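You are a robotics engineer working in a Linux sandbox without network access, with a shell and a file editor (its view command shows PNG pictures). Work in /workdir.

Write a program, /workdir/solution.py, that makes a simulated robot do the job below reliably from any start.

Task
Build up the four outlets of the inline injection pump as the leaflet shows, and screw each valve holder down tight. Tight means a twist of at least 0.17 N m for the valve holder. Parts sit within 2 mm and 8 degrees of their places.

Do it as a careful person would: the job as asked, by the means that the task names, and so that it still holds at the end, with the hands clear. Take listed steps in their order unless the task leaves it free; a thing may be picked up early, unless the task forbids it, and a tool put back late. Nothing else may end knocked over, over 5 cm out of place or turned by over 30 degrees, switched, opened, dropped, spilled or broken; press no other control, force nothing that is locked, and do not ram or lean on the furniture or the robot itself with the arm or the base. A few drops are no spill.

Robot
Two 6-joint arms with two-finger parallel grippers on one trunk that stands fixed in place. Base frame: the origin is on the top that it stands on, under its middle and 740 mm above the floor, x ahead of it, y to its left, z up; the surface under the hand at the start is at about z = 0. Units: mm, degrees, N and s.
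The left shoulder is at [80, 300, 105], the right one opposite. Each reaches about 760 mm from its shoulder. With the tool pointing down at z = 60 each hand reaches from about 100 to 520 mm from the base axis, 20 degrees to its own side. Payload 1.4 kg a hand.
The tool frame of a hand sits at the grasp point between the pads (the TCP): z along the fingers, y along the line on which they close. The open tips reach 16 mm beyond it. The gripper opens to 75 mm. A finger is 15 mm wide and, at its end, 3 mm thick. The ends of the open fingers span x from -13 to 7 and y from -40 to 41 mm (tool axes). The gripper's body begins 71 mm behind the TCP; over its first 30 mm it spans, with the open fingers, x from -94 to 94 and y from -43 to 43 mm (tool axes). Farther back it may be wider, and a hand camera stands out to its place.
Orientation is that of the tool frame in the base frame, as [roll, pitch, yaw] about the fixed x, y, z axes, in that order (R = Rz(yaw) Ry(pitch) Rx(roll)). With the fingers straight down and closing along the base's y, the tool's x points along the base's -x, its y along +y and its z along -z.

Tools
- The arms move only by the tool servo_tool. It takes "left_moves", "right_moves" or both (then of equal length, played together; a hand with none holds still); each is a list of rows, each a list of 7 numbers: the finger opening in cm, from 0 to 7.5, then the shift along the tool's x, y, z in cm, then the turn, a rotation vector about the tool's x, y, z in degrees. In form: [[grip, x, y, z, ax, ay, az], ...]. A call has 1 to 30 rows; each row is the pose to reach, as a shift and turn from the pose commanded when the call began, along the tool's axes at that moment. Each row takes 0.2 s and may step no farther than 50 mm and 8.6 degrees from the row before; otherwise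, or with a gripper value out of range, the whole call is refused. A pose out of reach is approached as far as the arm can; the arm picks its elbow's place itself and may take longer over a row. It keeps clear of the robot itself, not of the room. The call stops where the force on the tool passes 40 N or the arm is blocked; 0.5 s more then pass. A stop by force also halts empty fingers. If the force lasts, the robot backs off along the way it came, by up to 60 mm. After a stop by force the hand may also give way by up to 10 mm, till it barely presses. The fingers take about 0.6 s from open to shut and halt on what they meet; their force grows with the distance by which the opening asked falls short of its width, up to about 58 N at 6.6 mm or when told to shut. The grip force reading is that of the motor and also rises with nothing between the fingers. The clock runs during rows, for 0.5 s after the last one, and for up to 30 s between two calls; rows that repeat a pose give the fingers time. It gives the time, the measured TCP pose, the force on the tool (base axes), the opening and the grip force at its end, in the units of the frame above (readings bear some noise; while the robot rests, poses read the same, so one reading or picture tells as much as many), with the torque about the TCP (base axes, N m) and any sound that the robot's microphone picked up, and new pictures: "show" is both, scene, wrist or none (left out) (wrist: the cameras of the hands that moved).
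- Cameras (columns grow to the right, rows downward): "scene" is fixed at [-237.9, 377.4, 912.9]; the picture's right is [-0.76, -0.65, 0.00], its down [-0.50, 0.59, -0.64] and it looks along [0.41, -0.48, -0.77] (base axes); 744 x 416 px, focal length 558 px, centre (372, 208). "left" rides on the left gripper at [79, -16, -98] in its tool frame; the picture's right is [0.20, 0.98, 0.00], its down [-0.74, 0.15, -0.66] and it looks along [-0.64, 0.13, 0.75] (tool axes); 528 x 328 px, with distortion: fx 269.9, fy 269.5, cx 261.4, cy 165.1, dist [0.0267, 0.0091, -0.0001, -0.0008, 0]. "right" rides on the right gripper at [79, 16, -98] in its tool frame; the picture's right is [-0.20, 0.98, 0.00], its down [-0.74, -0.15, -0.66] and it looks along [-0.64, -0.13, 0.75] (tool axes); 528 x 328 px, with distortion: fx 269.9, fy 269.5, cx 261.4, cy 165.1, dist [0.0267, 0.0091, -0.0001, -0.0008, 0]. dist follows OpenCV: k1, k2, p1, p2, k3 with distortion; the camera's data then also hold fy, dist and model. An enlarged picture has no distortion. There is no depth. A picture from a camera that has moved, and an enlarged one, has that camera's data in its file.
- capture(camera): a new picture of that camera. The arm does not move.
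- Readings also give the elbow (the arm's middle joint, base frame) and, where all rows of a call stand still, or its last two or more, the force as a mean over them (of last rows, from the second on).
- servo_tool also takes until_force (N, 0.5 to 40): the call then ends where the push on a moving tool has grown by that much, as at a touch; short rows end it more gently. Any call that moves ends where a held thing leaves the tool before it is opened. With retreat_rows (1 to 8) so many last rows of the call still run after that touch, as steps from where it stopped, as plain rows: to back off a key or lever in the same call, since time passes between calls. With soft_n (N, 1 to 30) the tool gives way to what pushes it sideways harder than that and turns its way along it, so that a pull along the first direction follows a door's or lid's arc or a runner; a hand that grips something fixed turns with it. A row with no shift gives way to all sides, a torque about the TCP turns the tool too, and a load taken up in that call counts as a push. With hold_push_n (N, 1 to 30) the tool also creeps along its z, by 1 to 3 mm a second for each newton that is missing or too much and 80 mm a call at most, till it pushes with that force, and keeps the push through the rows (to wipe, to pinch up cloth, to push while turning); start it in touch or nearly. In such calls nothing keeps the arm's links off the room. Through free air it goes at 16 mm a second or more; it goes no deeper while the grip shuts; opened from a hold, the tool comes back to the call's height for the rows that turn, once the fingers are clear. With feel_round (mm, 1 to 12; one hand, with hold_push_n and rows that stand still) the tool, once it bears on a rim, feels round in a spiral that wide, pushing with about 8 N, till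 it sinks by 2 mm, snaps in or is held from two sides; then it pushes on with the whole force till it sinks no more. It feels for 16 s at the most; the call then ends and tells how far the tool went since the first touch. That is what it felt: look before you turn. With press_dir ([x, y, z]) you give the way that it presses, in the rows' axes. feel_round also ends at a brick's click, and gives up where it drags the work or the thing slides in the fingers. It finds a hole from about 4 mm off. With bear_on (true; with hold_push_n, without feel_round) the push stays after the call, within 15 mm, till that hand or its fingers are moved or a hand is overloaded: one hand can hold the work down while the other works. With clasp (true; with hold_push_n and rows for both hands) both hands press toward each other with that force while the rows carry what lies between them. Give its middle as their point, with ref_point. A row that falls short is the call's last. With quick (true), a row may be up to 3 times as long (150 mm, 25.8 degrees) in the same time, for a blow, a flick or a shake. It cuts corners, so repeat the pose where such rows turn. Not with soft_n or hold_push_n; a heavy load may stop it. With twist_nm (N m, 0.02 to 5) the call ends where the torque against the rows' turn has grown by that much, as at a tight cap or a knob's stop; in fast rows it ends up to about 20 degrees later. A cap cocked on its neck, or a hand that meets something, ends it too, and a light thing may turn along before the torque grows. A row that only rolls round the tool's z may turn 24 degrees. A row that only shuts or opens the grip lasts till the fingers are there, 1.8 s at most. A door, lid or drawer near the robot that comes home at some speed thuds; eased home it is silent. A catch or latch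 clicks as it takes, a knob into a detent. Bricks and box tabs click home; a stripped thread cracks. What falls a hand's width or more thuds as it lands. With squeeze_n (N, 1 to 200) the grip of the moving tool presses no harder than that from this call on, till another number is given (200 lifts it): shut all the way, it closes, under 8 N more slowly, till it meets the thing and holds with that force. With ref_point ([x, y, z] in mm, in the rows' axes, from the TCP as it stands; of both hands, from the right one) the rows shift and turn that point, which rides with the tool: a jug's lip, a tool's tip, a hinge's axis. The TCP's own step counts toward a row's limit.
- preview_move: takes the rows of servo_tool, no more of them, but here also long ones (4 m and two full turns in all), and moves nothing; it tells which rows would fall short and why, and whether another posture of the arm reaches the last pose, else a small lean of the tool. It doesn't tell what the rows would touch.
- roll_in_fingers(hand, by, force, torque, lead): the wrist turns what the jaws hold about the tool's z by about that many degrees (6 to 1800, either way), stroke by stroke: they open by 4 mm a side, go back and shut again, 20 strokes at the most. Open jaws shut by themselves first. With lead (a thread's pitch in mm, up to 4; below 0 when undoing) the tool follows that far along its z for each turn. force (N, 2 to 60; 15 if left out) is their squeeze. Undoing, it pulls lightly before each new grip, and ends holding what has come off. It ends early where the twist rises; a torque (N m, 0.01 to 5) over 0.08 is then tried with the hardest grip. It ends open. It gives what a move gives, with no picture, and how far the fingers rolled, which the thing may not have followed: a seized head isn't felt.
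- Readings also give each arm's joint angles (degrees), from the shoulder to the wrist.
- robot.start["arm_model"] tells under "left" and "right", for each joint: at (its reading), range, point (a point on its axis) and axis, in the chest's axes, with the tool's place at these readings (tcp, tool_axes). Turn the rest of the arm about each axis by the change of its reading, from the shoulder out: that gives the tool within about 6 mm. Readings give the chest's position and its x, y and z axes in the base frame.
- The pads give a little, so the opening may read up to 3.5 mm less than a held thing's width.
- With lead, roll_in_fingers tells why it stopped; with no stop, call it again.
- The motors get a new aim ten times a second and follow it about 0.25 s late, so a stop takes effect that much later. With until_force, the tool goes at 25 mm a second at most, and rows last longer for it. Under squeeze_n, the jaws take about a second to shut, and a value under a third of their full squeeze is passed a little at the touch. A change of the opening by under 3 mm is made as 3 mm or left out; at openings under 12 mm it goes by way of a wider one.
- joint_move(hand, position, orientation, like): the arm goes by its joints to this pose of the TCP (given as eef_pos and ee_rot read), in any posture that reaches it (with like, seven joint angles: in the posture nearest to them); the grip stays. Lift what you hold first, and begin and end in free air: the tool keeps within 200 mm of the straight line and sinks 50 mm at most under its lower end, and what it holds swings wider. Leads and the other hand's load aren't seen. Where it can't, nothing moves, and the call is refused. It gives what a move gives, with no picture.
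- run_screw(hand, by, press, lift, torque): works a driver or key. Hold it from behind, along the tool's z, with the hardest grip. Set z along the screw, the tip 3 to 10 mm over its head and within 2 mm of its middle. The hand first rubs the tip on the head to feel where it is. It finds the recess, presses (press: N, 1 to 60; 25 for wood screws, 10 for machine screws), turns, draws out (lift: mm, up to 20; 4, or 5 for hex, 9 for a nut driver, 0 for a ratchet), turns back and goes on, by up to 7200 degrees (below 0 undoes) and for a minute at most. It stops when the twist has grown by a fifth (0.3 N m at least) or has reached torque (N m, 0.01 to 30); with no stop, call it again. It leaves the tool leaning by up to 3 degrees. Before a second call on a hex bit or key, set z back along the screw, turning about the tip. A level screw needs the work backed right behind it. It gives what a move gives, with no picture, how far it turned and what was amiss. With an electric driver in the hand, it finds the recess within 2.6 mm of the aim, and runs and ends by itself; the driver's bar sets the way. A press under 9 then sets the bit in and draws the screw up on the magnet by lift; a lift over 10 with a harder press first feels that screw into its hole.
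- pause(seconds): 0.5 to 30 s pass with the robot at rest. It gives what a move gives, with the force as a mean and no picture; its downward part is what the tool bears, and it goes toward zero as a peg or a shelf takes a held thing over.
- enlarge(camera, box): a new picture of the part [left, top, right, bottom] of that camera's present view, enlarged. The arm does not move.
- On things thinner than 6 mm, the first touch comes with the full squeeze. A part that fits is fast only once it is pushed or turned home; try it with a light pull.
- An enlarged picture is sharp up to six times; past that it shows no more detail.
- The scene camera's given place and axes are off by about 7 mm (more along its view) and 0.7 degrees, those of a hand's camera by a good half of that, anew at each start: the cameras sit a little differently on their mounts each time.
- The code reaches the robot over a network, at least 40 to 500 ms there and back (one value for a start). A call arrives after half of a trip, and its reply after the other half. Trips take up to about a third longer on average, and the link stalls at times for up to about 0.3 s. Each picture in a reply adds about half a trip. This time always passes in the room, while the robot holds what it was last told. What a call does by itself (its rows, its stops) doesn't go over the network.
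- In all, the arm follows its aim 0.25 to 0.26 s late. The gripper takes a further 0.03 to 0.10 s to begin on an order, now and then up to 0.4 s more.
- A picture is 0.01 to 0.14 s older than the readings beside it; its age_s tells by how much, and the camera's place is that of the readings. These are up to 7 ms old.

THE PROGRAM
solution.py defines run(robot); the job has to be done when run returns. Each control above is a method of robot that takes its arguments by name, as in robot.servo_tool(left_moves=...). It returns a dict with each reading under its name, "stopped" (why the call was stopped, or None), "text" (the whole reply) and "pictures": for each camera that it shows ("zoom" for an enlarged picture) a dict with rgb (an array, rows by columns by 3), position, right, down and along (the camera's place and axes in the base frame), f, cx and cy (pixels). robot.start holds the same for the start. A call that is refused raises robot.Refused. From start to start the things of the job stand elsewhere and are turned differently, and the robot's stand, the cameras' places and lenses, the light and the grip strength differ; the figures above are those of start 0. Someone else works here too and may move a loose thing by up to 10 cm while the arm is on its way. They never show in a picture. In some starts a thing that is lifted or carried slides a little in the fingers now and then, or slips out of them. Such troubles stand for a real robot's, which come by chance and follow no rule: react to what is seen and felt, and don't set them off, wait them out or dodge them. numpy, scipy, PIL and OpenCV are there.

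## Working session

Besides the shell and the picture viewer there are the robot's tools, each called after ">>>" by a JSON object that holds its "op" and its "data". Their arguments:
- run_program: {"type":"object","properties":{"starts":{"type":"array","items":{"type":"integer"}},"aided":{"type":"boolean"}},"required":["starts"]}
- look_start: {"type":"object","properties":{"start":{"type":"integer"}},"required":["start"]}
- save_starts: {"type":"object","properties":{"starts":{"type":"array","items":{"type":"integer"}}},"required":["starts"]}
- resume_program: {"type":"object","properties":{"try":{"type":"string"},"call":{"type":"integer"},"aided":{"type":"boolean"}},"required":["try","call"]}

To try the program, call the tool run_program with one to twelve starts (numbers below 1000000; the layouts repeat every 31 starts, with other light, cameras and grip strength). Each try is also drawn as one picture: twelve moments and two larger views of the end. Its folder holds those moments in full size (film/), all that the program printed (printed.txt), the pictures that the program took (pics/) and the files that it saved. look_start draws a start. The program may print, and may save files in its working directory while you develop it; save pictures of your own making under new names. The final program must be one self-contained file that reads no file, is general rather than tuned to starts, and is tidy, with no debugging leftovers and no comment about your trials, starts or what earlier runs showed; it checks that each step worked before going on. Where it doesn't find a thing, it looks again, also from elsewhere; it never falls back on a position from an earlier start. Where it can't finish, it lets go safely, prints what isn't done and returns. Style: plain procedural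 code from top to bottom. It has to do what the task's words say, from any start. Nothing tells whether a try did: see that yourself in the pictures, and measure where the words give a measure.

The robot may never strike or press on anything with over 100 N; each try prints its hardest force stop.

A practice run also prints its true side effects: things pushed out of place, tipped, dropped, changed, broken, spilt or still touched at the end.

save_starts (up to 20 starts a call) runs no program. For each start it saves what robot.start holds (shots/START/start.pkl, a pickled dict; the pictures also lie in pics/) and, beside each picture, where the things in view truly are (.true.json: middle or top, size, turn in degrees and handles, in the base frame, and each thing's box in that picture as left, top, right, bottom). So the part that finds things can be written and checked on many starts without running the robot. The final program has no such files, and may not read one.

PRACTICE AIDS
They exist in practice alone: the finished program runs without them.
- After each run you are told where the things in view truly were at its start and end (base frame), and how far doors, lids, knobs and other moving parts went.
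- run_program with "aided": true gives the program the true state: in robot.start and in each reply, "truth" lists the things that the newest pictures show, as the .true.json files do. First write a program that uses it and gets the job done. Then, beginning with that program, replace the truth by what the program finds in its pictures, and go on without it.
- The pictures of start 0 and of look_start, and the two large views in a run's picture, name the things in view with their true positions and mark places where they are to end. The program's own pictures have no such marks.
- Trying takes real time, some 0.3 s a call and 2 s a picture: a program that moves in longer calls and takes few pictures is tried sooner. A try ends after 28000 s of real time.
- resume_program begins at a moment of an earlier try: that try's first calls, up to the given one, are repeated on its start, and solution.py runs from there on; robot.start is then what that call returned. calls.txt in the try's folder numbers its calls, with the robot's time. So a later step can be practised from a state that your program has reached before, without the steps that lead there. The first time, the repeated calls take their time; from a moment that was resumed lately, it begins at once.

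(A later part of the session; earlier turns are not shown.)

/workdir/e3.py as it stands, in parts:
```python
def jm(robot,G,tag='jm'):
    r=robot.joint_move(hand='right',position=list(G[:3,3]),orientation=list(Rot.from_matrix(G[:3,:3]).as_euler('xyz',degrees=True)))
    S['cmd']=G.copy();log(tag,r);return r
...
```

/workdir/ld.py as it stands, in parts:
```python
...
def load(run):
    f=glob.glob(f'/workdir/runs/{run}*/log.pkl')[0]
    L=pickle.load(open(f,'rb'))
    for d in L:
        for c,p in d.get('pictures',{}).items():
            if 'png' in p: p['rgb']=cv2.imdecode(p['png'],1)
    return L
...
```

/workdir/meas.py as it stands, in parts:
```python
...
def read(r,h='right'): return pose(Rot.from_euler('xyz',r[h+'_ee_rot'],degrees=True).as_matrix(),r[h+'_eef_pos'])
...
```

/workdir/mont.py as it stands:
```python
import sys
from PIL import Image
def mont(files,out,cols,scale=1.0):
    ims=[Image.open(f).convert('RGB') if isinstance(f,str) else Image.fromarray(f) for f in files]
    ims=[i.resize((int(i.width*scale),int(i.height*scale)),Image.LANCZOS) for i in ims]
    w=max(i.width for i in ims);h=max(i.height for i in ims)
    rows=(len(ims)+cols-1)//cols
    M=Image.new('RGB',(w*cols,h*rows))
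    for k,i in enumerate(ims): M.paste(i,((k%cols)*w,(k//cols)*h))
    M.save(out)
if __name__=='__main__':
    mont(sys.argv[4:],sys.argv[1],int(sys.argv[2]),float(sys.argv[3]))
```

View /tmp/m1.png

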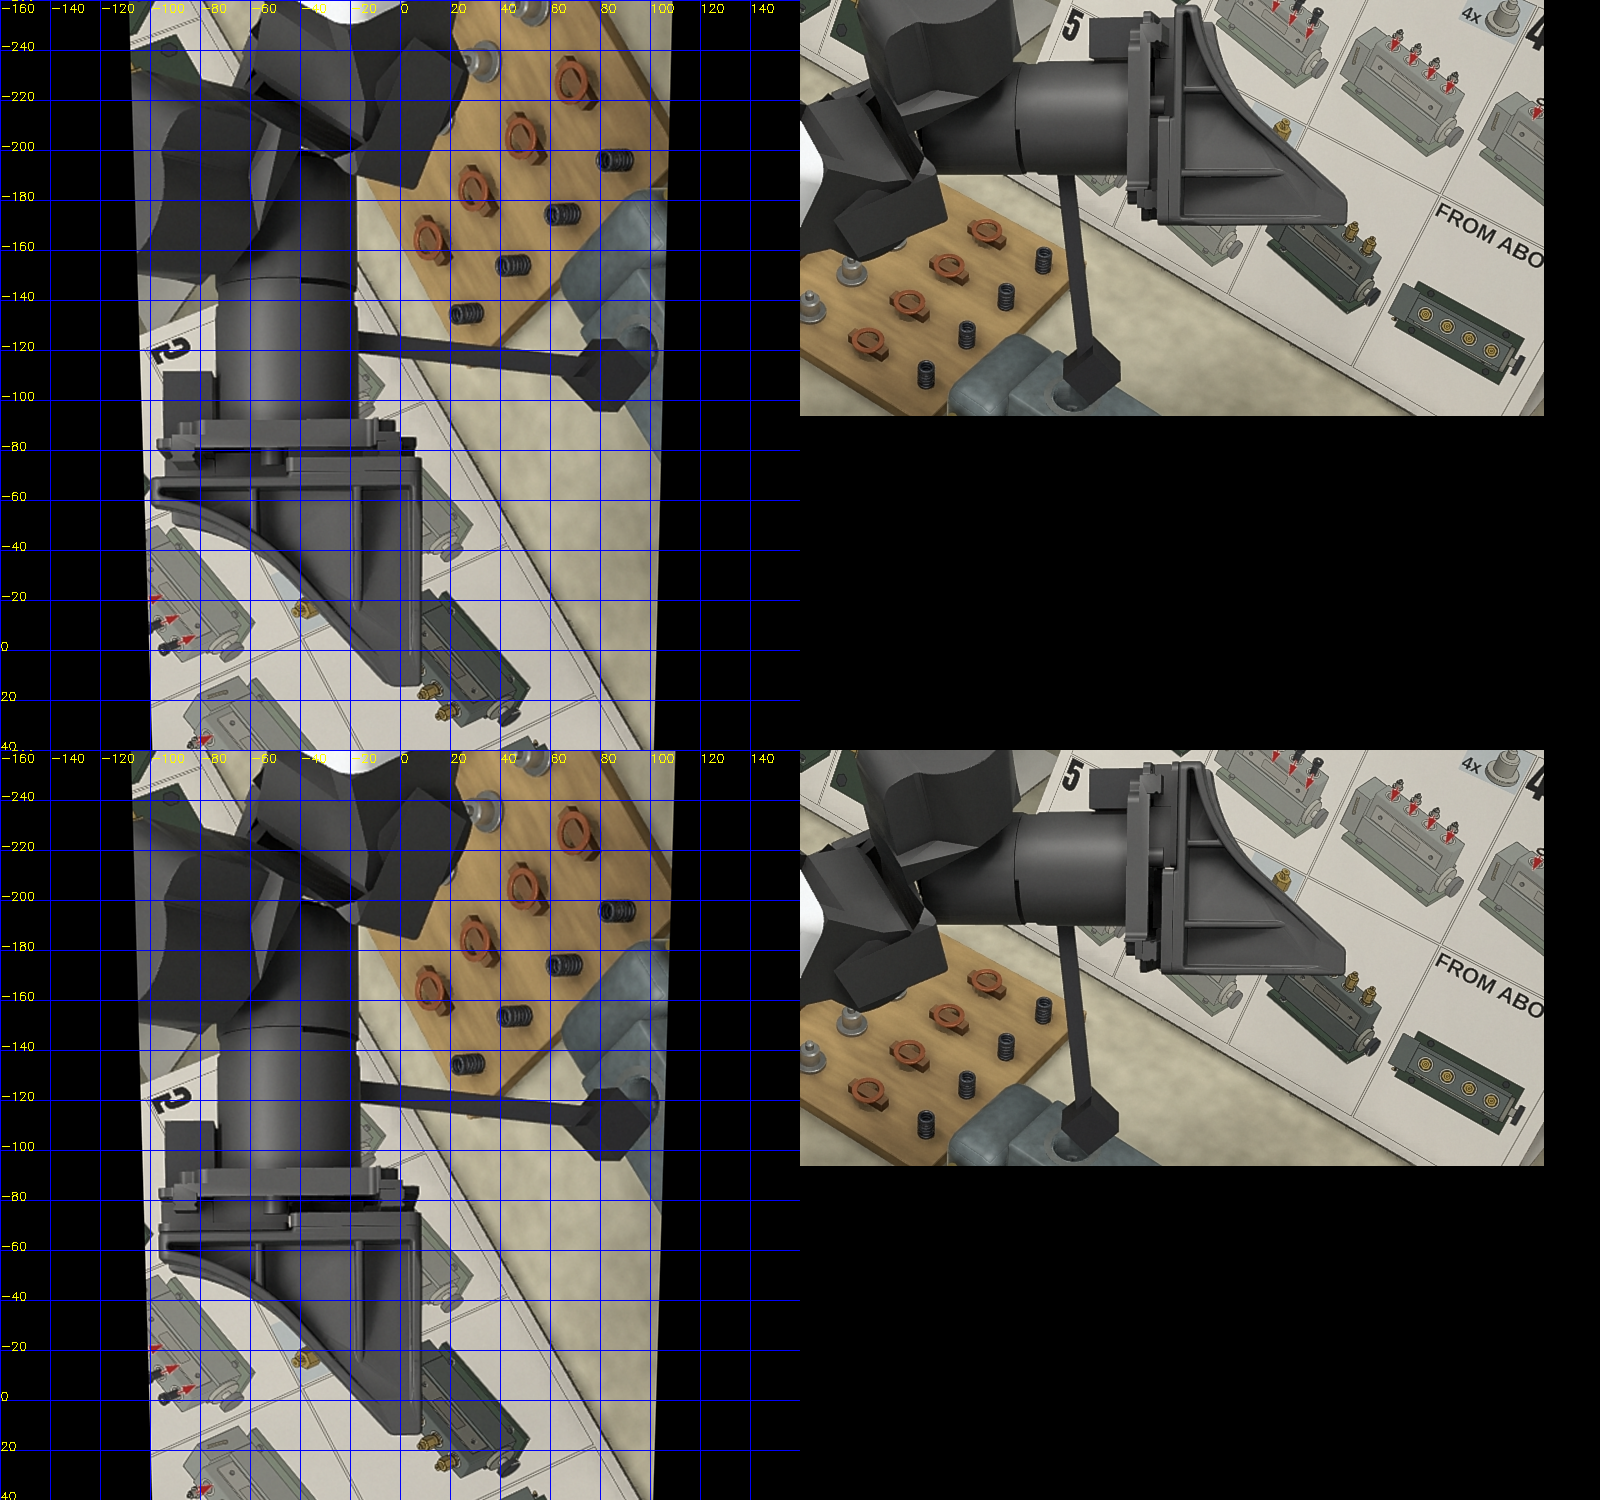

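```bash
mkdir -p /workdir/src /workdir/old && cd /workdir && mv m[0-9]*.py e[0-9].py old/ && cat > src/a_geometry.py <<'E'
"""Build up the four outlets of the inline injection pump.

The scene camera finds the pump, the parts board and the leaflets. The hand camera fits edge models of them to
calibrate the arm, and to line up each part with its bore. Units are mm, degrees and N.
"""
from types import SimpleNamespace

import cv2
import numpy as np
from numpy.linalg import inv, norm
from scipy.spatial import ConvexHull
from scipy.spatial.transform import Rotation

S = SimpleNamespace()


# ---------------------------------------------------------------- poses

def pose(position=(0, 0, 0), turn=(0, 0, 0)):
    """A 4x4 pose from a position and a rotation vector."""
    T = np.eye(4)
    T[:3, :3] = cv2.Rodrigues(np.radians(np.asarray(turn, float)))[0]
    T[:3, 3] = position
    return T


def flat(x, y, z=0.0, yaw=0.0):
    return pose((x, y, z), (0, 0, yaw))


def twist(v):
    return pose(v[:3], v[3:])


def untwist(T):
    return np.r_[T[:3, 3], Rotation.from_matrix(T[:3, :3]).as_rotvec(degrees=True)]


def apply(T, points):
    return np.asarray(points, float) @ T[:3, :3].T + T[:3, 3]


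def unit(v):
    return v / (norm(v, axis=-1, keepdims=True) + 1e-12)


def yaw_of(T):
    return np.degrees(np.arctan2(T[1, 0], T[0, 0]))


def lean_of(T):
    return np.degrees(np.arccos(np.clip(T[2, 2], -1, 1)))


def level(T, z):
    """The upright pose at height z that is nearest to T."""
    return flat(T[0, 3], T[1, 3], z, yaw_of(T))


def wrap(angle, period=360.0):
    return (angle + period / 2) % period - period / 2


def from_axes(x, y, z, position):
    u, _, v = np.linalg.svd(np.c_[x, y, z].astype(float))
    T = pose(position)
    T[:3, :3] = u @ v
    return T


E
cat > src/b_shapes.py <<'E'
# ---------------------------------------------------------------- shapes
# A shape has edges (rings, lines and rods, whose outline depends on the view) and convex solids that hide things.

def shape(edges, solids, marks=None, step=2.5):
    return SimpleNamespace(edges=edges, solids=solids, marks=marks or edges, step=step)


def hull(points):
    return np.unique(ConvexHull(np.asarray(points, float)).equations.round(5), axis=0)


def box(x0, x1, y0, y1, z0, z1):
    return hull([(x, y, z) for x in (x0, x1) for y in (y0, y1) for z in (z0, z1)])


def polygon(r, z, sides):
    return [(r * np.cos(a), r * np.sin(a), z) for a in np.arange(sides) * 2 * np.pi / sides]


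def post(r, z0, z1, sides=20):
    return hull(polygon(r, z0, sides) + polygon(r, z1, sides))


def ring(r, z, x=0.0, y=0.0):
    return [('ring', np.array([x, y, z], float), r)]


def line(a, b):
    return [('line', np.array(a, float), np.array(b, float))]


def rod(a, b, r, outward=None):
    return [('rod', np.array(a, float), np.array(b, float), r, outward)]


def side(r, z0, z1):
    return rod((0, 0, z0), (0, 0, z1), r)


def loop(points):
    return sum((line(a, b) for a, b in zip(points, points[1:] + points[:1])), [])


def rectangle(x0, x1, y0, y1, z):
    return loop([(x0, y0, z), (x1, y0, z), (x1, y1, z), (x0, y1, z)])


def rounded_block(x, y, z0, z1, r):
    """The top and upright edges of a block with rounded edges."""
    edges = []
    for s in (1, -1):
        edges += rod((r - x, s * (y - r), z1 - r), (x - r, s * (y - r), z1 - r), r, (0, s, 1))
        edges += rod((s * (x - r), r - y, z1 - r), (s * (x - r), y - r, z1 - r), r, (s, 0, 1))
        for t in (1, -1):
            edges += rod((s * (x - r), t * (y - r), z0), (s * (x - r), t * (y - r), z1 - r), r, (s, t, 0))
    return edges


def outline(edges, step, eye):
    """Points along the edges as seen from the eye, and the edges' directions there."""
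    points, ways = [], []
    for kind, a, b, *rest in edges:
        if kind == 'ring':
            n = max(10, int(2 * np.pi * b / step))
            c, s = np.cos((np.arange(n) + 0.5) * 2 * np.pi / n), np.sin((np.arange(n) + 0.5) * 2 * np.pi / n)
            points.append(a + b * np.c_[c, s, 0 * c])
            ways.append(np.c_[-s, c, 0 * c])
            continue
        n, way = max(2, int(norm(b - a) / step / 1.5)), unit(b - a)
        along = a + np.outer((np.arange(n) + 0.5) / n, b - a)
        shifts = [np.zeros(3)]
        if kind == 'rod':
            r, outward = rest
            toward = eye - a - way * (way @ (eye - a))
            c = min(0.999, r / norm(toward))
            normals = [c * unit(toward) + s * np.sqrt(1 - c * c) * np.cross(way, unit(toward)) for s in (1, -1)]
            shifts = [r * m for m in normals if outward is None or m @ outward > 1]
        for shift in shifts:
            points.append(along + shift)
            ways.append(np.tile(way, (n, 1)))
    return np.vstack(points), np.vstack(ways)


def hidden(points, eye, things):
    """Which points the things (pose, shape) hide from the eye."""
    out = np.zeros(len(points), bool)
    for T, form in things:
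        p, e = apply(inv(T), points), apply(inv(T), eye)
        hit = np.zeros(len(p), bool)
        for planes in form.solids:
            start = p @ planes[:, :3].T + planes[:, 3] + 0.06
            rate = (e - p) @ planes[:, :3].T
            t = -start / np.where(np.abs(rate) < 1e-9, 1e-9, rate)
            hit |= np.where(rate < 0, t, 0).max(1).clip(0) < np.where(rate >= 0, t, 1).min(1).clip(max=1)
        if form is PUMP:
            mouth = p + (e - p) * (-p[:, 2:] / (e[2] - p[:, 2:]))
            for u in BORES:
                hit &= ~((norm(p[:, :2] - (u, 0), axis=1) < 11.4) & (norm(mouth[:, :2] - (u, 0), axis=1) < 10.9))
        out |= hit
    return out


def fingers(width, margin):
    """The two fingers and the gripper's body in the tool frame, grown by a margin."""
    solids = [box(-60, 12, -70, 70, -92, -62)]
    for s in (1, -1):
        for sections in ([(15.5 + margin, -6, 3.0), (-5, -22, 6.6)], [(-5, -22, 6.6), (-66, -80, 30)]):
            solids.append(hull([(x, s * y, z) for z, back, thick in sections for x in (6.7 + margin, back - margin)
                                for y in (width / 2 - margin, width / 2 + thick + margin)]))
    return shape([], solids)


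# The pump's frame lies in its top face, x along the bores.
PUMP_TOP = 124.0
BORES = (-75.0, -25.0, 25.0, 75.0)
MOUTHS = sum((ring(11.45, 0, u) for u in BORES), [])
PUMP = shape(
    MOUTHS + sum((ring(16.5, 0.2, u) for u in BORES), []) + rounded_block(105, 24, -58, 0, 3)
    + rectangle(-119.5, 119.5, -54.7, 54.7, -113),
    [box(-104, 104, -23, 23, -110, -0.1), box(-104, 104, -32, 32, -113, -61), box(-89, 89, -27, 0, -60, -24),
     box(-149, -105, -36, 36, -113, -15), box(100, 142, -27, 27, -113, -61)],
    MOUTHS * 2 + rectangle(-104, 104, -23, 23, 0) + rectangle(-147, -108, -34, 34, -15)
    + line((-110, -55, -113), (110, -55, -113)))

# The parts' frames lie at their feet, z up.
BARREL = shape(ring(11, 47) + ring(4, 47) + ring(11, 38.5) + side(11, 39.5, 46) + side(8, 2, 36) + ring(8, 0),
               [post(11, 38.5, 47), post(8, 0, 38.5)], ring(11, 47) + ring(4, 47), 1.5)
VALVE = shape(ring(11, 4) + ring(7, 15) + side(7, 5, 14) + side(3, 16, 21) + ring(1.8, 22.4),
              [post(11, 2, 4), post(7, 4, 15), post(3, 15, 21)], ring(11, 4) + ring(7, 15), 1.5)
WASHER = shape(ring(11, 2) + ring(7.5, 2) + ring(11, 0), [], ring(11, 2) + ring(7.5, 2), 1.5)
WASHER.solids = [post(11, 0, 1.9)]
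SPRING = shape(ring(5.8, 18.5) + side(5.8, 1, 17) + ring(5.8, 1), [post(5.8, 1, 18.4)], ring(5.8, 18.5), 1.0)
HOLDER = shape(
    ring(6, 47) + ring(1.7, 47) + side(6, 37, 46) + loop(polygon(12.7, 36, 6)) + loop(polygon(12.7, 16, 6))
    + sum((line(a, a[:2] + (35,)) for a in polygon(12.7, 17, 6)), []) + side(11, 1, 9) + ring(11, 0),
    [post(6, 36, 47), post(12.7, 16, 36, 6), post(11, 0, 16)], ring(6, 47) + ring(11.8, 36) + ring(11, 0), 1.5)

# The board's frame lies on the table under its middle; the rows of parts follow each other along x.
COLUMNS = (-67.5, -22.5, 22.5, 67.5)
BOARD = shape(
    rectangle(-100, 100, -95, 95, 11.7) + rectangle(-95, -61, -90, 90, 44)
    + sum((rectangle(15, 45, v - 4, v + 4, 20) for v in COLUMNS), []),
    [box(-95, -61, -90, 90, 0, 44), box(-99, 99, -94, 94, 0, 11.5)],
    rectangle(-100, 100, -95, 95, 12) + rectangle(-95, -61, -90, 90, 44)
    + sum((ring(11, 59, -78, v) + ring(11, 16, -22, v) + ring(11, 20, 30, v) + ring(6, 26, 80, v) for v in COLUMNS), []))


E
cat > src/c_vision.py <<'E'
# ---------------------------------------------------------------- pictures

def features(rgb, blur):
    """Brightness and two colour contrasts, scaled so that their edges count about alike."""
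    im = cv2.GaussianBlur(rgb.astype('f4'), (0, 0), blur)
    log = np.log(im + 12)
    return np.dstack([np.sqrt(im.mean(2) + 10) / 5.5, 1.2 * (log[..., 0] - log[..., 2]),
                      2.5 * (log[..., 1] - log.mean(2))]).astype('f4')


def gradients(im):
    return cv2.Sobel(im, -1, 1, 0) / 8, cv2.Sobel(im, -1, 0, 1) / 8


def prepare(raw, camera=None):
    """A picture without distortion, with its gradients and its camera's pose."""
    rgb, f, centre = np.asarray(raw['rgb']), raw['f'], np.array([raw['cx'], raw['cy']]) - 0.5
    if 'dist' in raw:
        K = np.array([[f, 0, centre[0]], [0, raw['fy'], centre[1]], [0, 0, 1]])
        plain = np.array([[f, 0, centre[0]], [0, f, centre[1]], [0, 0, 1]])
        maps = cv2.initUndistortRectifyMap(K, np.array(raw['dist'], float), None, plain, rgb.shape[1::-1], cv2.CV_32FC1)
        rgb = cv2.remap(rgb, *maps, cv2.INTER_CUBIC, borderMode=cv2.BORDER_REPLICATE)
    if camera is None:
        camera = from_axes(raw['right'], raw['down'], raw['along'], raw['position'])
    im = features(rgb, 0.8)
    gx, gy = gradients(im)
    return SimpleNamespace(rgb=rgb, im=im, gx=gx, gy=gy, f=f, centre=centre, camera=camera, cover=[])


def project(pic, points):
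    p = apply(inv(pic.camera), points)
    return p[..., :2] / np.maximum(p[..., 2:], 1) * pic.f + pic.centre


def in_view(pic, points, margin=6):
    uv = project(pic, points)
    ahead = apply(inv(pic.camera), points)[..., 2] > 20
    return ahead & (uv > margin).all(-1) & (uv < np.array(pic.rgb.shape[1::-1]) - 1 - margin).all(-1)


def sample(im, uv):
    return cv2.remap(im, uv.astype('f4'), None, cv2.INTER_LINEAR)


def seen_edges(pic, things, others):
    """The things' edge points that the picture can show, with their pixels and their normals in the picture."""
    eye, points, ways = pic.camera[:3, 3], [], []
    for T, form in things:
        p, w = outline(form.edges, form.step, apply(inv(T), eye))
        points.append(apply(T, p))
        ways.append(w @ T[:3, :3].T)
    points, ways = np.vstack(points), np.vstack(ways)
    keep = in_view(pic, points)
    keep[keep] = ~hidden(points[keep], eye, things + others + pic.cover)
    return points[keep], ways[keep]


def normals_of(pic, points, ways):
    uv = project(pic, points)
    t = unit(project(pic, points + 0.1 * ways) - uv)
    return uv, np.c_[t[:, 1], -t[:, 0]]


def contrast(pic, uv, normals):
    """The strength of edges across the normals at uv (points by places by 2)."""
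    return norm(sample(pic.gx, uv) * normals[:, None, :1] + sample(pic.gy, uv) * normals[:, None, 1:], axis=2)


def nearest_edges(pic, uv, normals, reach):
    """How far along each normal the likeliest edge lies, and how clear it is."""
    steps = np.arange(-reach - 1, reach + 1.01, 0.5)
    places = uv[:, None] + normals[:, None] * steps[:, None]
    g = sum(contrast(pic, places + k * normals[:, None, ::-1] * (-1, 1), normals) for k in (-1.5, 0, 1.5)) / 3
    peaks = (g[:, 1:-1] >= g[:, :-2]) & (g[:, 1:-1] > g[:, 2:])
    merit = peaks * np.sqrt(g[:, 1:-1]) * np.exp(-0.5 * (steps[1:-1] / (0.7 * reach)) ** 2)
    i, j = np.arange(len(uv)), merit.argmax(1) + 1
    a, b, c = g[i, j - 1], g[i, j], g[i, j + 1]
    offset = steps[j] + np.clip(0.25 * (a - c) / np.minimum(a - 2 * b + c, -1e-9), -0.5, 0.5)
    return offset, (merit.max(1) > 0) * b * b / (b * b + 0.015 ** 2)


def support(pic, uv, normals):
    """From about 0 to 1 for each point: is there an edge that runs its way?"""
    across = contrast(pic, uv[:, None], normals)[:, 0] ** 2
    along = contrast(pic, uv[:, None], normals[:, ::-1] * (-1, 1))[:, 0] ** 2
    return (across - along) / (across + along + 0.02 ** 2)


def fit(pics, things, others, pivot, sigma, reaches):
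    """Move the things as one, about the pivot, till their edges lie on those in the pictures.

    sigma tells how far each of the six motions is to be expected; reaches are the search distances (mm), round by
    round. Gives the motion, what the pictures alone tell about it, and a score for the match.
    """
    prior, x = np.diag(1 / np.square(np.asarray(sigma, float))), np.zeros(6)
    motion, info, seen = np.eye(4), np.zeros((6, 6)), []
    for k, reach in enumerate(reaches):
        if k % 3 == 0:
            moved = [(motion @ T, form) for T, form in things]
            seen = [(pic, *seen_edges(pic, moved, others), inv(motion)) for pic in pics]
            seen = [entry for entry in seen if len(entry[1]) > 3]
        info, pull, frame = np.zeros((6, 6)), -prior @ x, motion @ pivot
        for pic, points, ways, back in seen:
            points = apply(motion @ back, points)
            uv, normals = normals_of(pic, points, ways)
            p = apply(inv(pic.camera), points)
            pixels = max(1.5, reach * pic.f / np.median(p[:, 2]))
            offset, weight = nearest_edges(pic, uv, normals, pixels)
            weight = weight / (1 + (3 * offset / pixels) ** 2) / max(0.6, pixels / 3) ** 2
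            g = np.c_[normals, -(normals * p[:, :2]).sum(1) / p[:, 2]] * pic.f / p[:, 2:] @ pic.camera[:3, :3].T
            J = np.c_[g @ frame[:3, :3], np.radians(np.cross(points - frame[:3, 3], g)) @ frame[:3, :3]]
            info += J.T @ (J * weight[:, None])
            pull += J.T @ (weight * offset)
        x += np.linalg.solve(info + prior, pull)
        motion = pivot @ twist(x) @ inv(pivot)
    marks = [support(pic, *normals_of(pic, apply(motion @ back, points), ways)) for pic, points, ways, back in seen]
    marks = np.concatenate(marks + [np.zeros(5)])
    return SimpleNamespace(motion=motion, x=x, info=info, score=marks.mean(), count=len(marks) - 5)


def grid(centre, half, cell, z):
    xs, ys = (centre[k] + np.arange(-round(half[k] / cell), round(half[k] / cell) + 1) * cell for k in (0, 1))
    return np.dstack(np.meshgrid(xs, ys) + (np.full((len(ys), len(xs)), z),))


def edge_field(pics, places, cell):
    """The direction of edges (as a doubled angle) over a level grid of places, as the pictures show it."""
    total, count = 0, 0
    for pic in pics:
        pixels = cell * pic.f / norm(places.mean((0, 1)) - pic.camera[:3, 3])
        gx, gy = gradients(sample(cv2.GaussianBlur(pic.im, (0, 0), max(0.3, 0.4 * pixels)), project(pic, places)))
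        field = np.dstack([(gx * gx - gy * gy).sum(2), 2 * (gx * gy).sum(2)])
        valid = cv2.erode(in_view(pic, places, 2).astype('u1'), None)[..., None]
        total = total + valid * field / ((gx * gx + gy * gy).sum(2, keepdims=True) + 0.03 ** 2)
        count = count + valid
    return cv2.GaussianBlur((total / np.maximum(count, 1)).astype('f4'), (0, 0), 0.6)


def sweep(pics, form, z, centre, half, cell, yaws, count=1):
    """The places (score, pose) where an upright thing at height z matches best, within half of the centre."""
    points, ways = outline(form.marks, cell, np.zeros(3))
    size = int(norm(points[:, :2], axis=1).max() / cell) + 2
    heights = np.unique(points[:, 2])
    fields = [edge_field(pics, grid(centre, np.add(half, size * cell), cell, z + h), cell) for h in heights]
    scores = []
    for yaw in yaws:
        p, w = apply(flat(0, 0, 0, yaw), points), apply(flat(0, 0, 0, yaw), ways)
        cells = np.round(p[:, :2] / cell).astype(int) + size
        marks = np.c_[w[:, 1] ** 2 - w[:, 0] ** 2, -2 * w[:, 0] * w[:, 1]] / len(p)
        score = 0
        for h, field in zip(heights, fields):
            stamp, k = np.zeros((2 * size + 1, 2 * size + 1, 2), 'f4'), points[:, 2] == h
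            np.add.at(stamp, (cells[k, 1], cells[k, 0]), marks[k])
            score = score + cv2.matchTemplate(field, stamp, cv2.TM_CCORR)
        scores.append(score)
    scores, found = np.array(scores), []
    best = scores.max(0)
    for _ in range(count):
        i, j = np.unravel_index(best.argmax(), best.shape)
        x, y = np.add(centre[:2], (np.array([j, i]) - (np.array(best.shape[::-1]) - 1) / 2) * cell)
        found.append((best[i, j], flat(x, y, z, yaws[scores[:, i, j].argmax()])))
        cv2.circle(best, (int(j), int(i)), int(12 / cell) + 1, -1, -1)
    return found


E
cat > t1.py <<'E'
import pickle,time,json
exec(''.join(open('src/'+f).read() for f in ['a_geometry.py','b_shapes.py','c_vision.py']))
from mont import mont
def draw(pic,things,others=[],s=2,im=None,col=(255,0,255)):
    if im is None: im=cv2.resize(pic.rgb,None,fx=s,fy=s,interpolation=cv2.INTER_CUBIC)
    p,w=seen_edges(pic,things,others)
    for u in (project(pic,p)+.5)*s-.5: cv2.circle(im,(int(u[0]*16),int(u[1]*16)),12,col,-1,cv2.LINE_AA,4)
    return im
if __name__=='__main__':
  ims=[]
  for n in range(16):
    st=pickle.load(open('shots/%d/start.pkl'%n,'rb'));pic=prepare(st['pictures']['scene']);t=time.time();out=[];im=None
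    for form,z in((PUMP,PUMP_TOP),(BOARD,0)):
        r=sweep([pic],form,z,(280,-200),(240,520),3,np.arange(0,360,4.),3)
        out.append([(round(float(s),2),*np.round([T[0,3],T[1,3],yaw_of(T)]).tolist()) for s,T in r[:2]])
        im=draw(pic,[(r[0][1],form)],s=1,im=im)
    print(n,out,round(time.time()-t,1));ims.append(im)
  mont(ims,'/tmp/m1.png',4,.65)
E
python3 t1.py
```

```text
0 [[(0.74, 211.0, -197.0, -88.0), (0.54, 214.0, -248.0, -88.0)], [(0.71, 166.0, 61.0, -76.0), (0.46, 121.0, 49.0, -76.0)]] 4.2
1 [[(0.71, 277.0, -539.0, -92.0), (0.55, 277.0, -590.0, -92.0)], [(0.52, 367.0, -248.0, -88.0), (0.33, 322.0, -251.0, -88.0)]] 4.2
2 [[(0.67, 274.0, -545.0, -92.0), (0.52, 277.0, -497.0, 88.0)], [(0.45, 316.0, -263.0, -96.0), (0.29, 313.0, -308.0, -96.0)]] 4.2
3 [[(0.68, 277.0, -542.0, -92.0), (0.53, 277.0, -593.0, -92.0)], [(0.4, 262.0, -278.0, -104.0), (0.28, 307.0, -287.0, -100.0)]] 4.2
4 [[(0.7, 280.0, -548.0, -88.0), (0.54, 280.0, -596.0, -88.0)], [(0.46, 352.0, -290.0, -108.0), (0.28, 340.0, -332.0, -108.0)]] 4.1
5 [[(0.69, 226.0, -494.0, -88.0), (0.53, 226.0, -542.0, -88.0)], [(0.51, 331.0, -242.0, -92.0), (0.3, 376.0, -245.0, -92.0)]] 4.1
6 [[(0.45, 301.0, -533.0, -92.0), (0.32, 301.0, -482.0, 88.0)], [(0.22, 343.0, -272.0, -96.0), (0.19, 202.0, 217.0, 152.0)]] 4.1
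7 [[(0.67, 280.0, -548.0, -88.0), (0.51, 280.0, -596.0, -92.0)], [(0.44, 361.0, -281.0, -100.0), (0.26, 406.0, -287.0, -100.0)]] 4.1
8 [[(0.67, 271.0, -539.0, -88.0), (0.5, 271.0, -587.0, -88.0)], [(0.48, 352.0, -260.0, -80.0), (0.29, 397.0, -251.0, -80.0)]] 3.9
9 [[(0.68, 280.0, -533.0, -92.0), (0.58, 280.0, -581.0, 88.0)], [(0.46, 352.0, -260.0, -88.0), (0.32, 352.0, -305.0, -88.0)]] 3.9
10 [[(0.71, 271.0, -536.0, -92.0), (0.57, 271.0, -587.0, 88.0)], [(0.5, 337.0, -260.0, -84.0), (0.32, 382.0, -254.0, -84.0)]] 3.9
11 [[(0.72, 211.0, -185.0, -92.0), (0.54, 211.0, -137.0, -92.0)], [(0.69, 286.0, 88.0, -100.0), (0.44, 241.0, 94.0, -100.0)]] 4.1
12 [[(0.57, 286.0, -554.0, -88.0), (0.44, 286.0, -503.0, -92.0)], [(0.39, 343.0, -302.0, -108.0), (0.26, 331.0, -341.0, -108.0)]] 4.0
13 [[(0.73, 274.0, -557.0, -88.0), (0.55, 274.0, -608.0, -92.0)], [(0.55, 304.0, -305.0, -100.0), (0.32, 298.0, -323.0, 80.0)]] 4.0
14 [[(0.64, 280.0, -548.0, -88.0), (0.49, 280.0, -596.0, -92.0)], [(0.42, 232.0, -299.0, -96.0), (0.31, 190.0, -293.0, -96.0)]] 4.1
15 [[(0.52, 262.0, -539.0, -88.0), (0.43, 262.0, -491.0, -88.0)], [(0.28, 220.0, -287.0, -88.0), (0.2, 229.0, -320.0, -88.0)]] 4.1
```

View /tmp/m1.png

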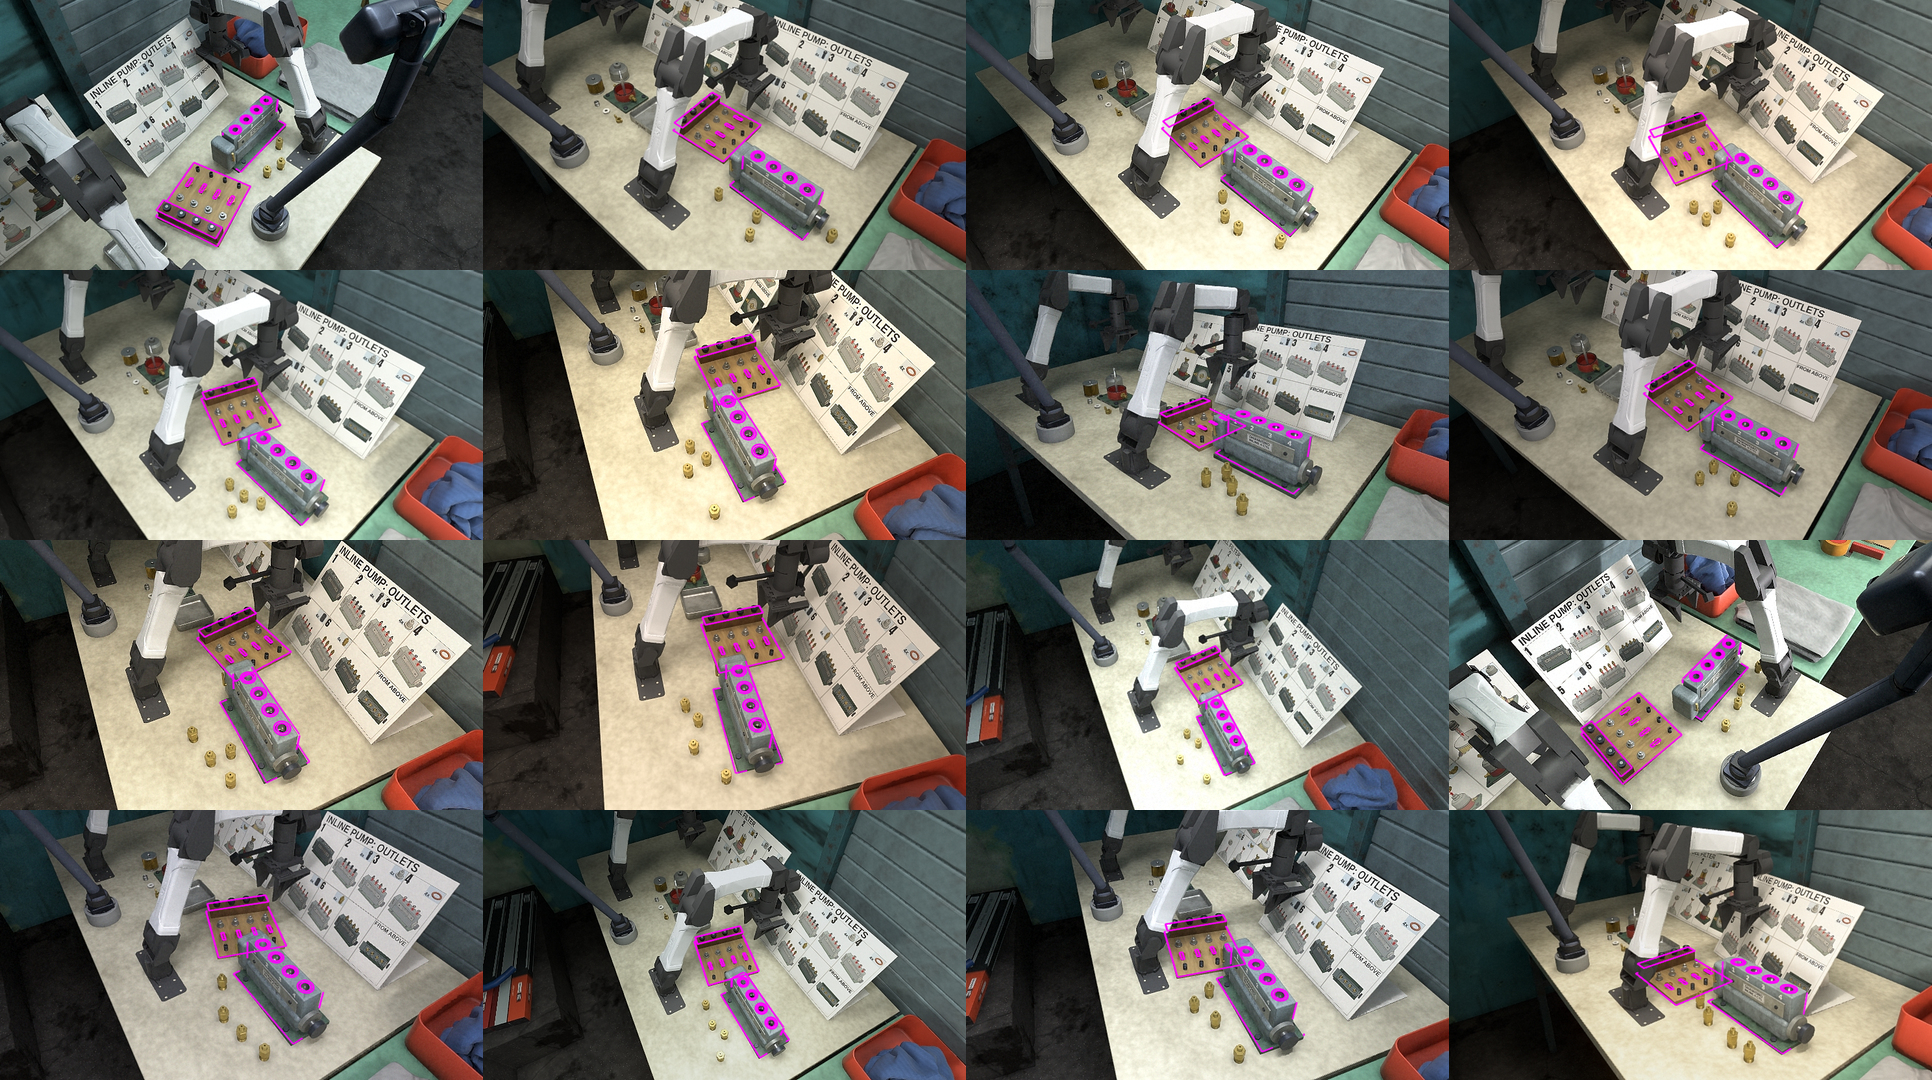

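```bash
cd /workdir && cat > t2.py <<'E'
from t1 import *
from scipy.optimize import least_squares
def corners(x):
    w,L,a=x[3:6];T=flat(x[0],x[1],0,x[2]);a=np.radians(a)
    return apply(T,[(-w/2,L*np.sin(a),L*np.cos(a)),(w/2,L*np.sin(a),L*np.cos(a)),(w/2,0,0),(-w/2,0,0)])
st=pickle.load(open('shots/0/start.pkl','rb'));pic=prepare(st['pictures']['scene'])
uv=np.array([(131,121),(302,26),(352,148),(215,247)])
r=least_squares(lambda x:(project(pic,corners(x))-uv).ravel(),[350,-150,-90,400,280,25]);print(r.x.round(1),r.fun.round(1))
for n,uv in[(8,[(318,42),(433,101),(353,183),(260,90)]),(5,[(748,40),(862,80),(773,167),(700,90)])]:
    pass
ims=[]
for n in (0,8,9,11,13,10):
    st=pickle.load(open('shots/%d/start.pkl'%n,'rb'));ims.append(st['pictures']['scene']['rgb'])
mont(ims,'/tmp/m1.png',2,1)
E
python3 t2.py
```

```text
[ 410.6 -108.7  -92.9  398.   291.3   29.2] [ 1.8 -1.2 -1.   0.5  0.7 -1.2 -1.6  1.8]
```

View /tmp/m1.png

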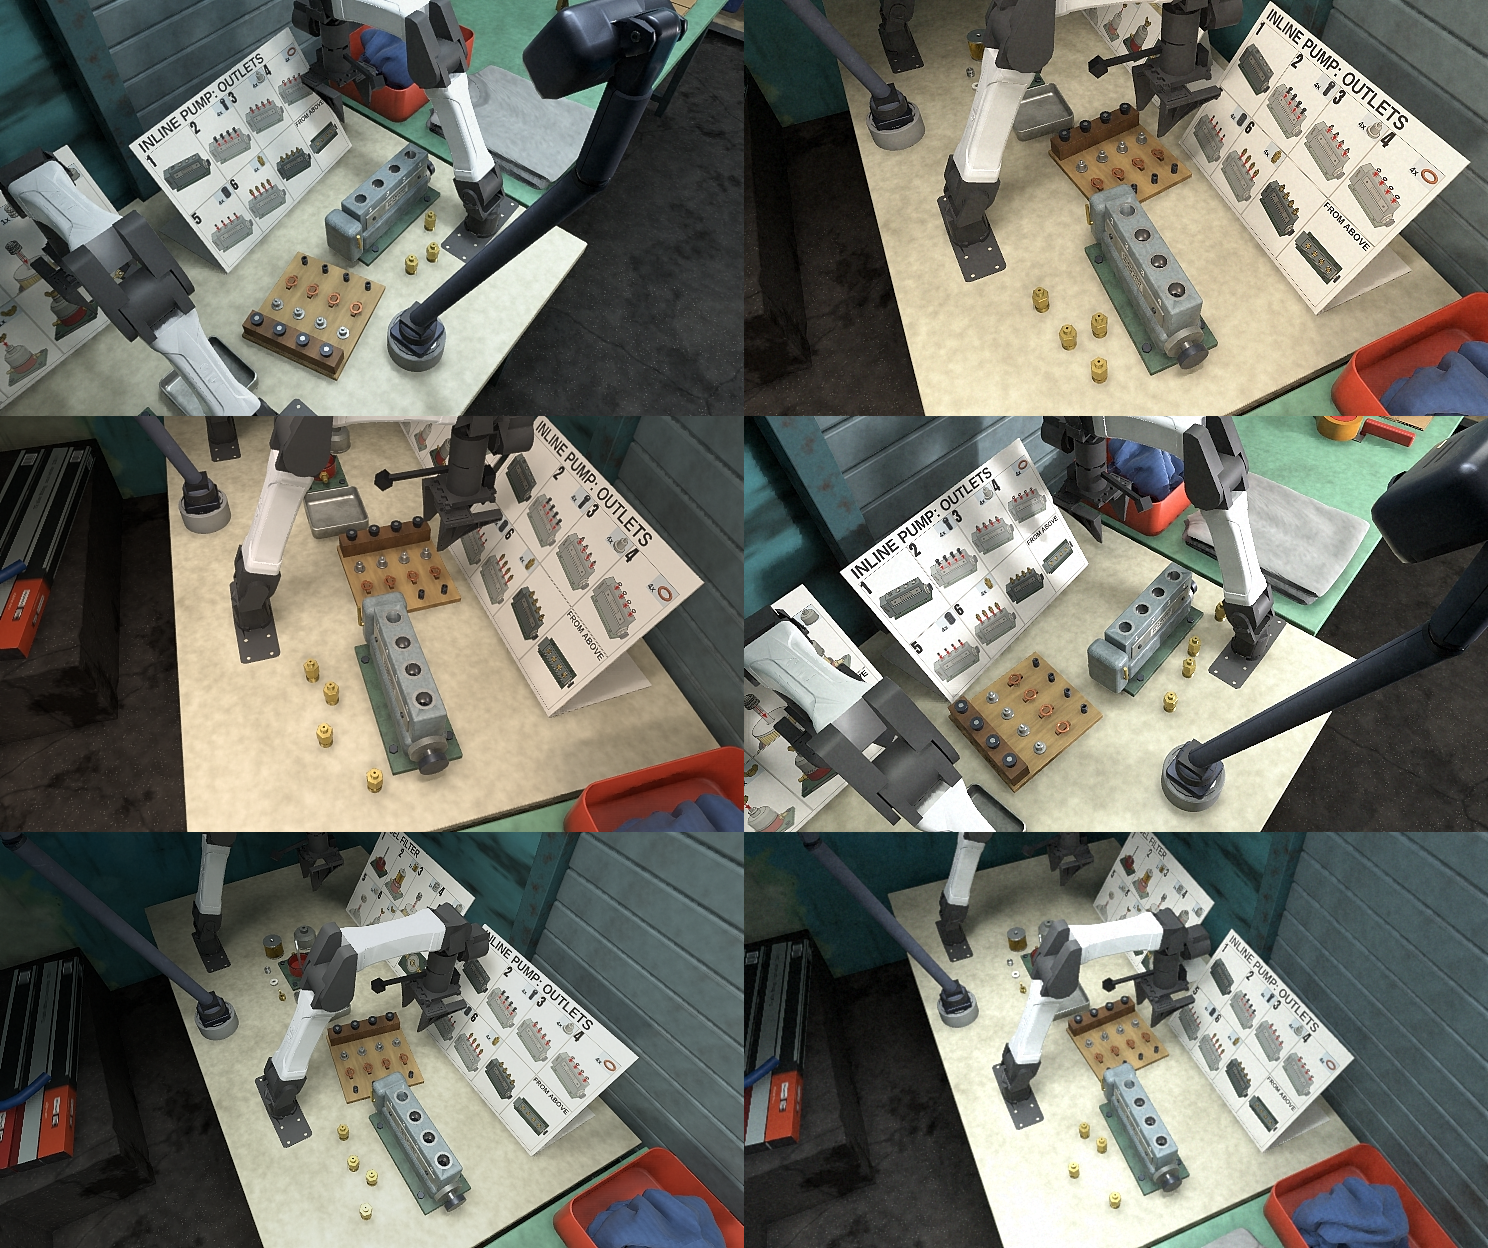

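```bash
cd /workdir && cat > t2.py <<'E'
from t1 import *
from scipy.optimize import least_squares
def corners(x):
    w,L,a=x[3:6];T=flat(x[0],x[1],0,x[2]);a=np.radians(a)
    return apply(T,[(-w/2,L*np.sin(a),L*np.cos(a)),(w/2,L*np.sin(a),L*np.cos(a)),(w/2,0,0),(-w/2,0,0)])
ims=[]
for n,uv in[(8,[(527,1),(725,160),(573,313),(435,140)]),(11,[(97,154),(275,22),(344,153),(203,285)]),(0,[(127,145),(290,28),(352,147),(227,272)])]:
    st=pickle.load(open('shots/%d/start.pkl'%n,'rb'));pic=prepare(st['pictures']['scene'])
    r=least_squares(lambda x:(project(pic,corners(x))-uv).ravel(),[350,-150,-90,400,280,25]);print(r.x.round(1),r.fun.round(1))
    a=np.radians(r.x[5]);X,Y=np.meshgrid(np.arange(-220,220,.6),np.arange(320,-20,-.6))
    im=sample(pic.rgb,project(pic,apply(flat(r.x[0],r.x[1],0,r.x[2]),np.dstack([X,Y*np.sin(a),Y*np.cos(a)]))))
    for g in range(-200,201,50): cv2.putText(im,str(g),(int((g+220)/.6),12),0,.4,(255,0,0));cv2.line(im,(int((g+220)/.6),0),(int((g+220)/.6),20),(255,0,0))
    for g in range(0,301,20): cv2.putText(im,str(g),(0,int((320-g)/.6)),0,.4,(255,0,0));cv2.line(im,(0,int((320-g)/.6)),(40,int((320-g)/.6)),(255,0,0))
    ims.append(im)
mont(ims,'/tmp/m1.png',2,1)
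E
python3 t2.py
```

```text
[ 491.5 -459.3  -89.7  425.8  300.2   30.4] [-0.4 -0.2  0.5  0.4 -0.4 -0.6  0.3  0.4]
[423.2 -56.3 -89.5 409.2 302.1  28.8] [-1.2 -1.   1.2  1.4 -1.3 -1.1  1.3  0.7]
[379.2 -98.6 -84.2 420.2 300.1  30.9] [ 1.  -0.2 -0.9 -0.2  0.8 -0.2 -1.   0.5]
```

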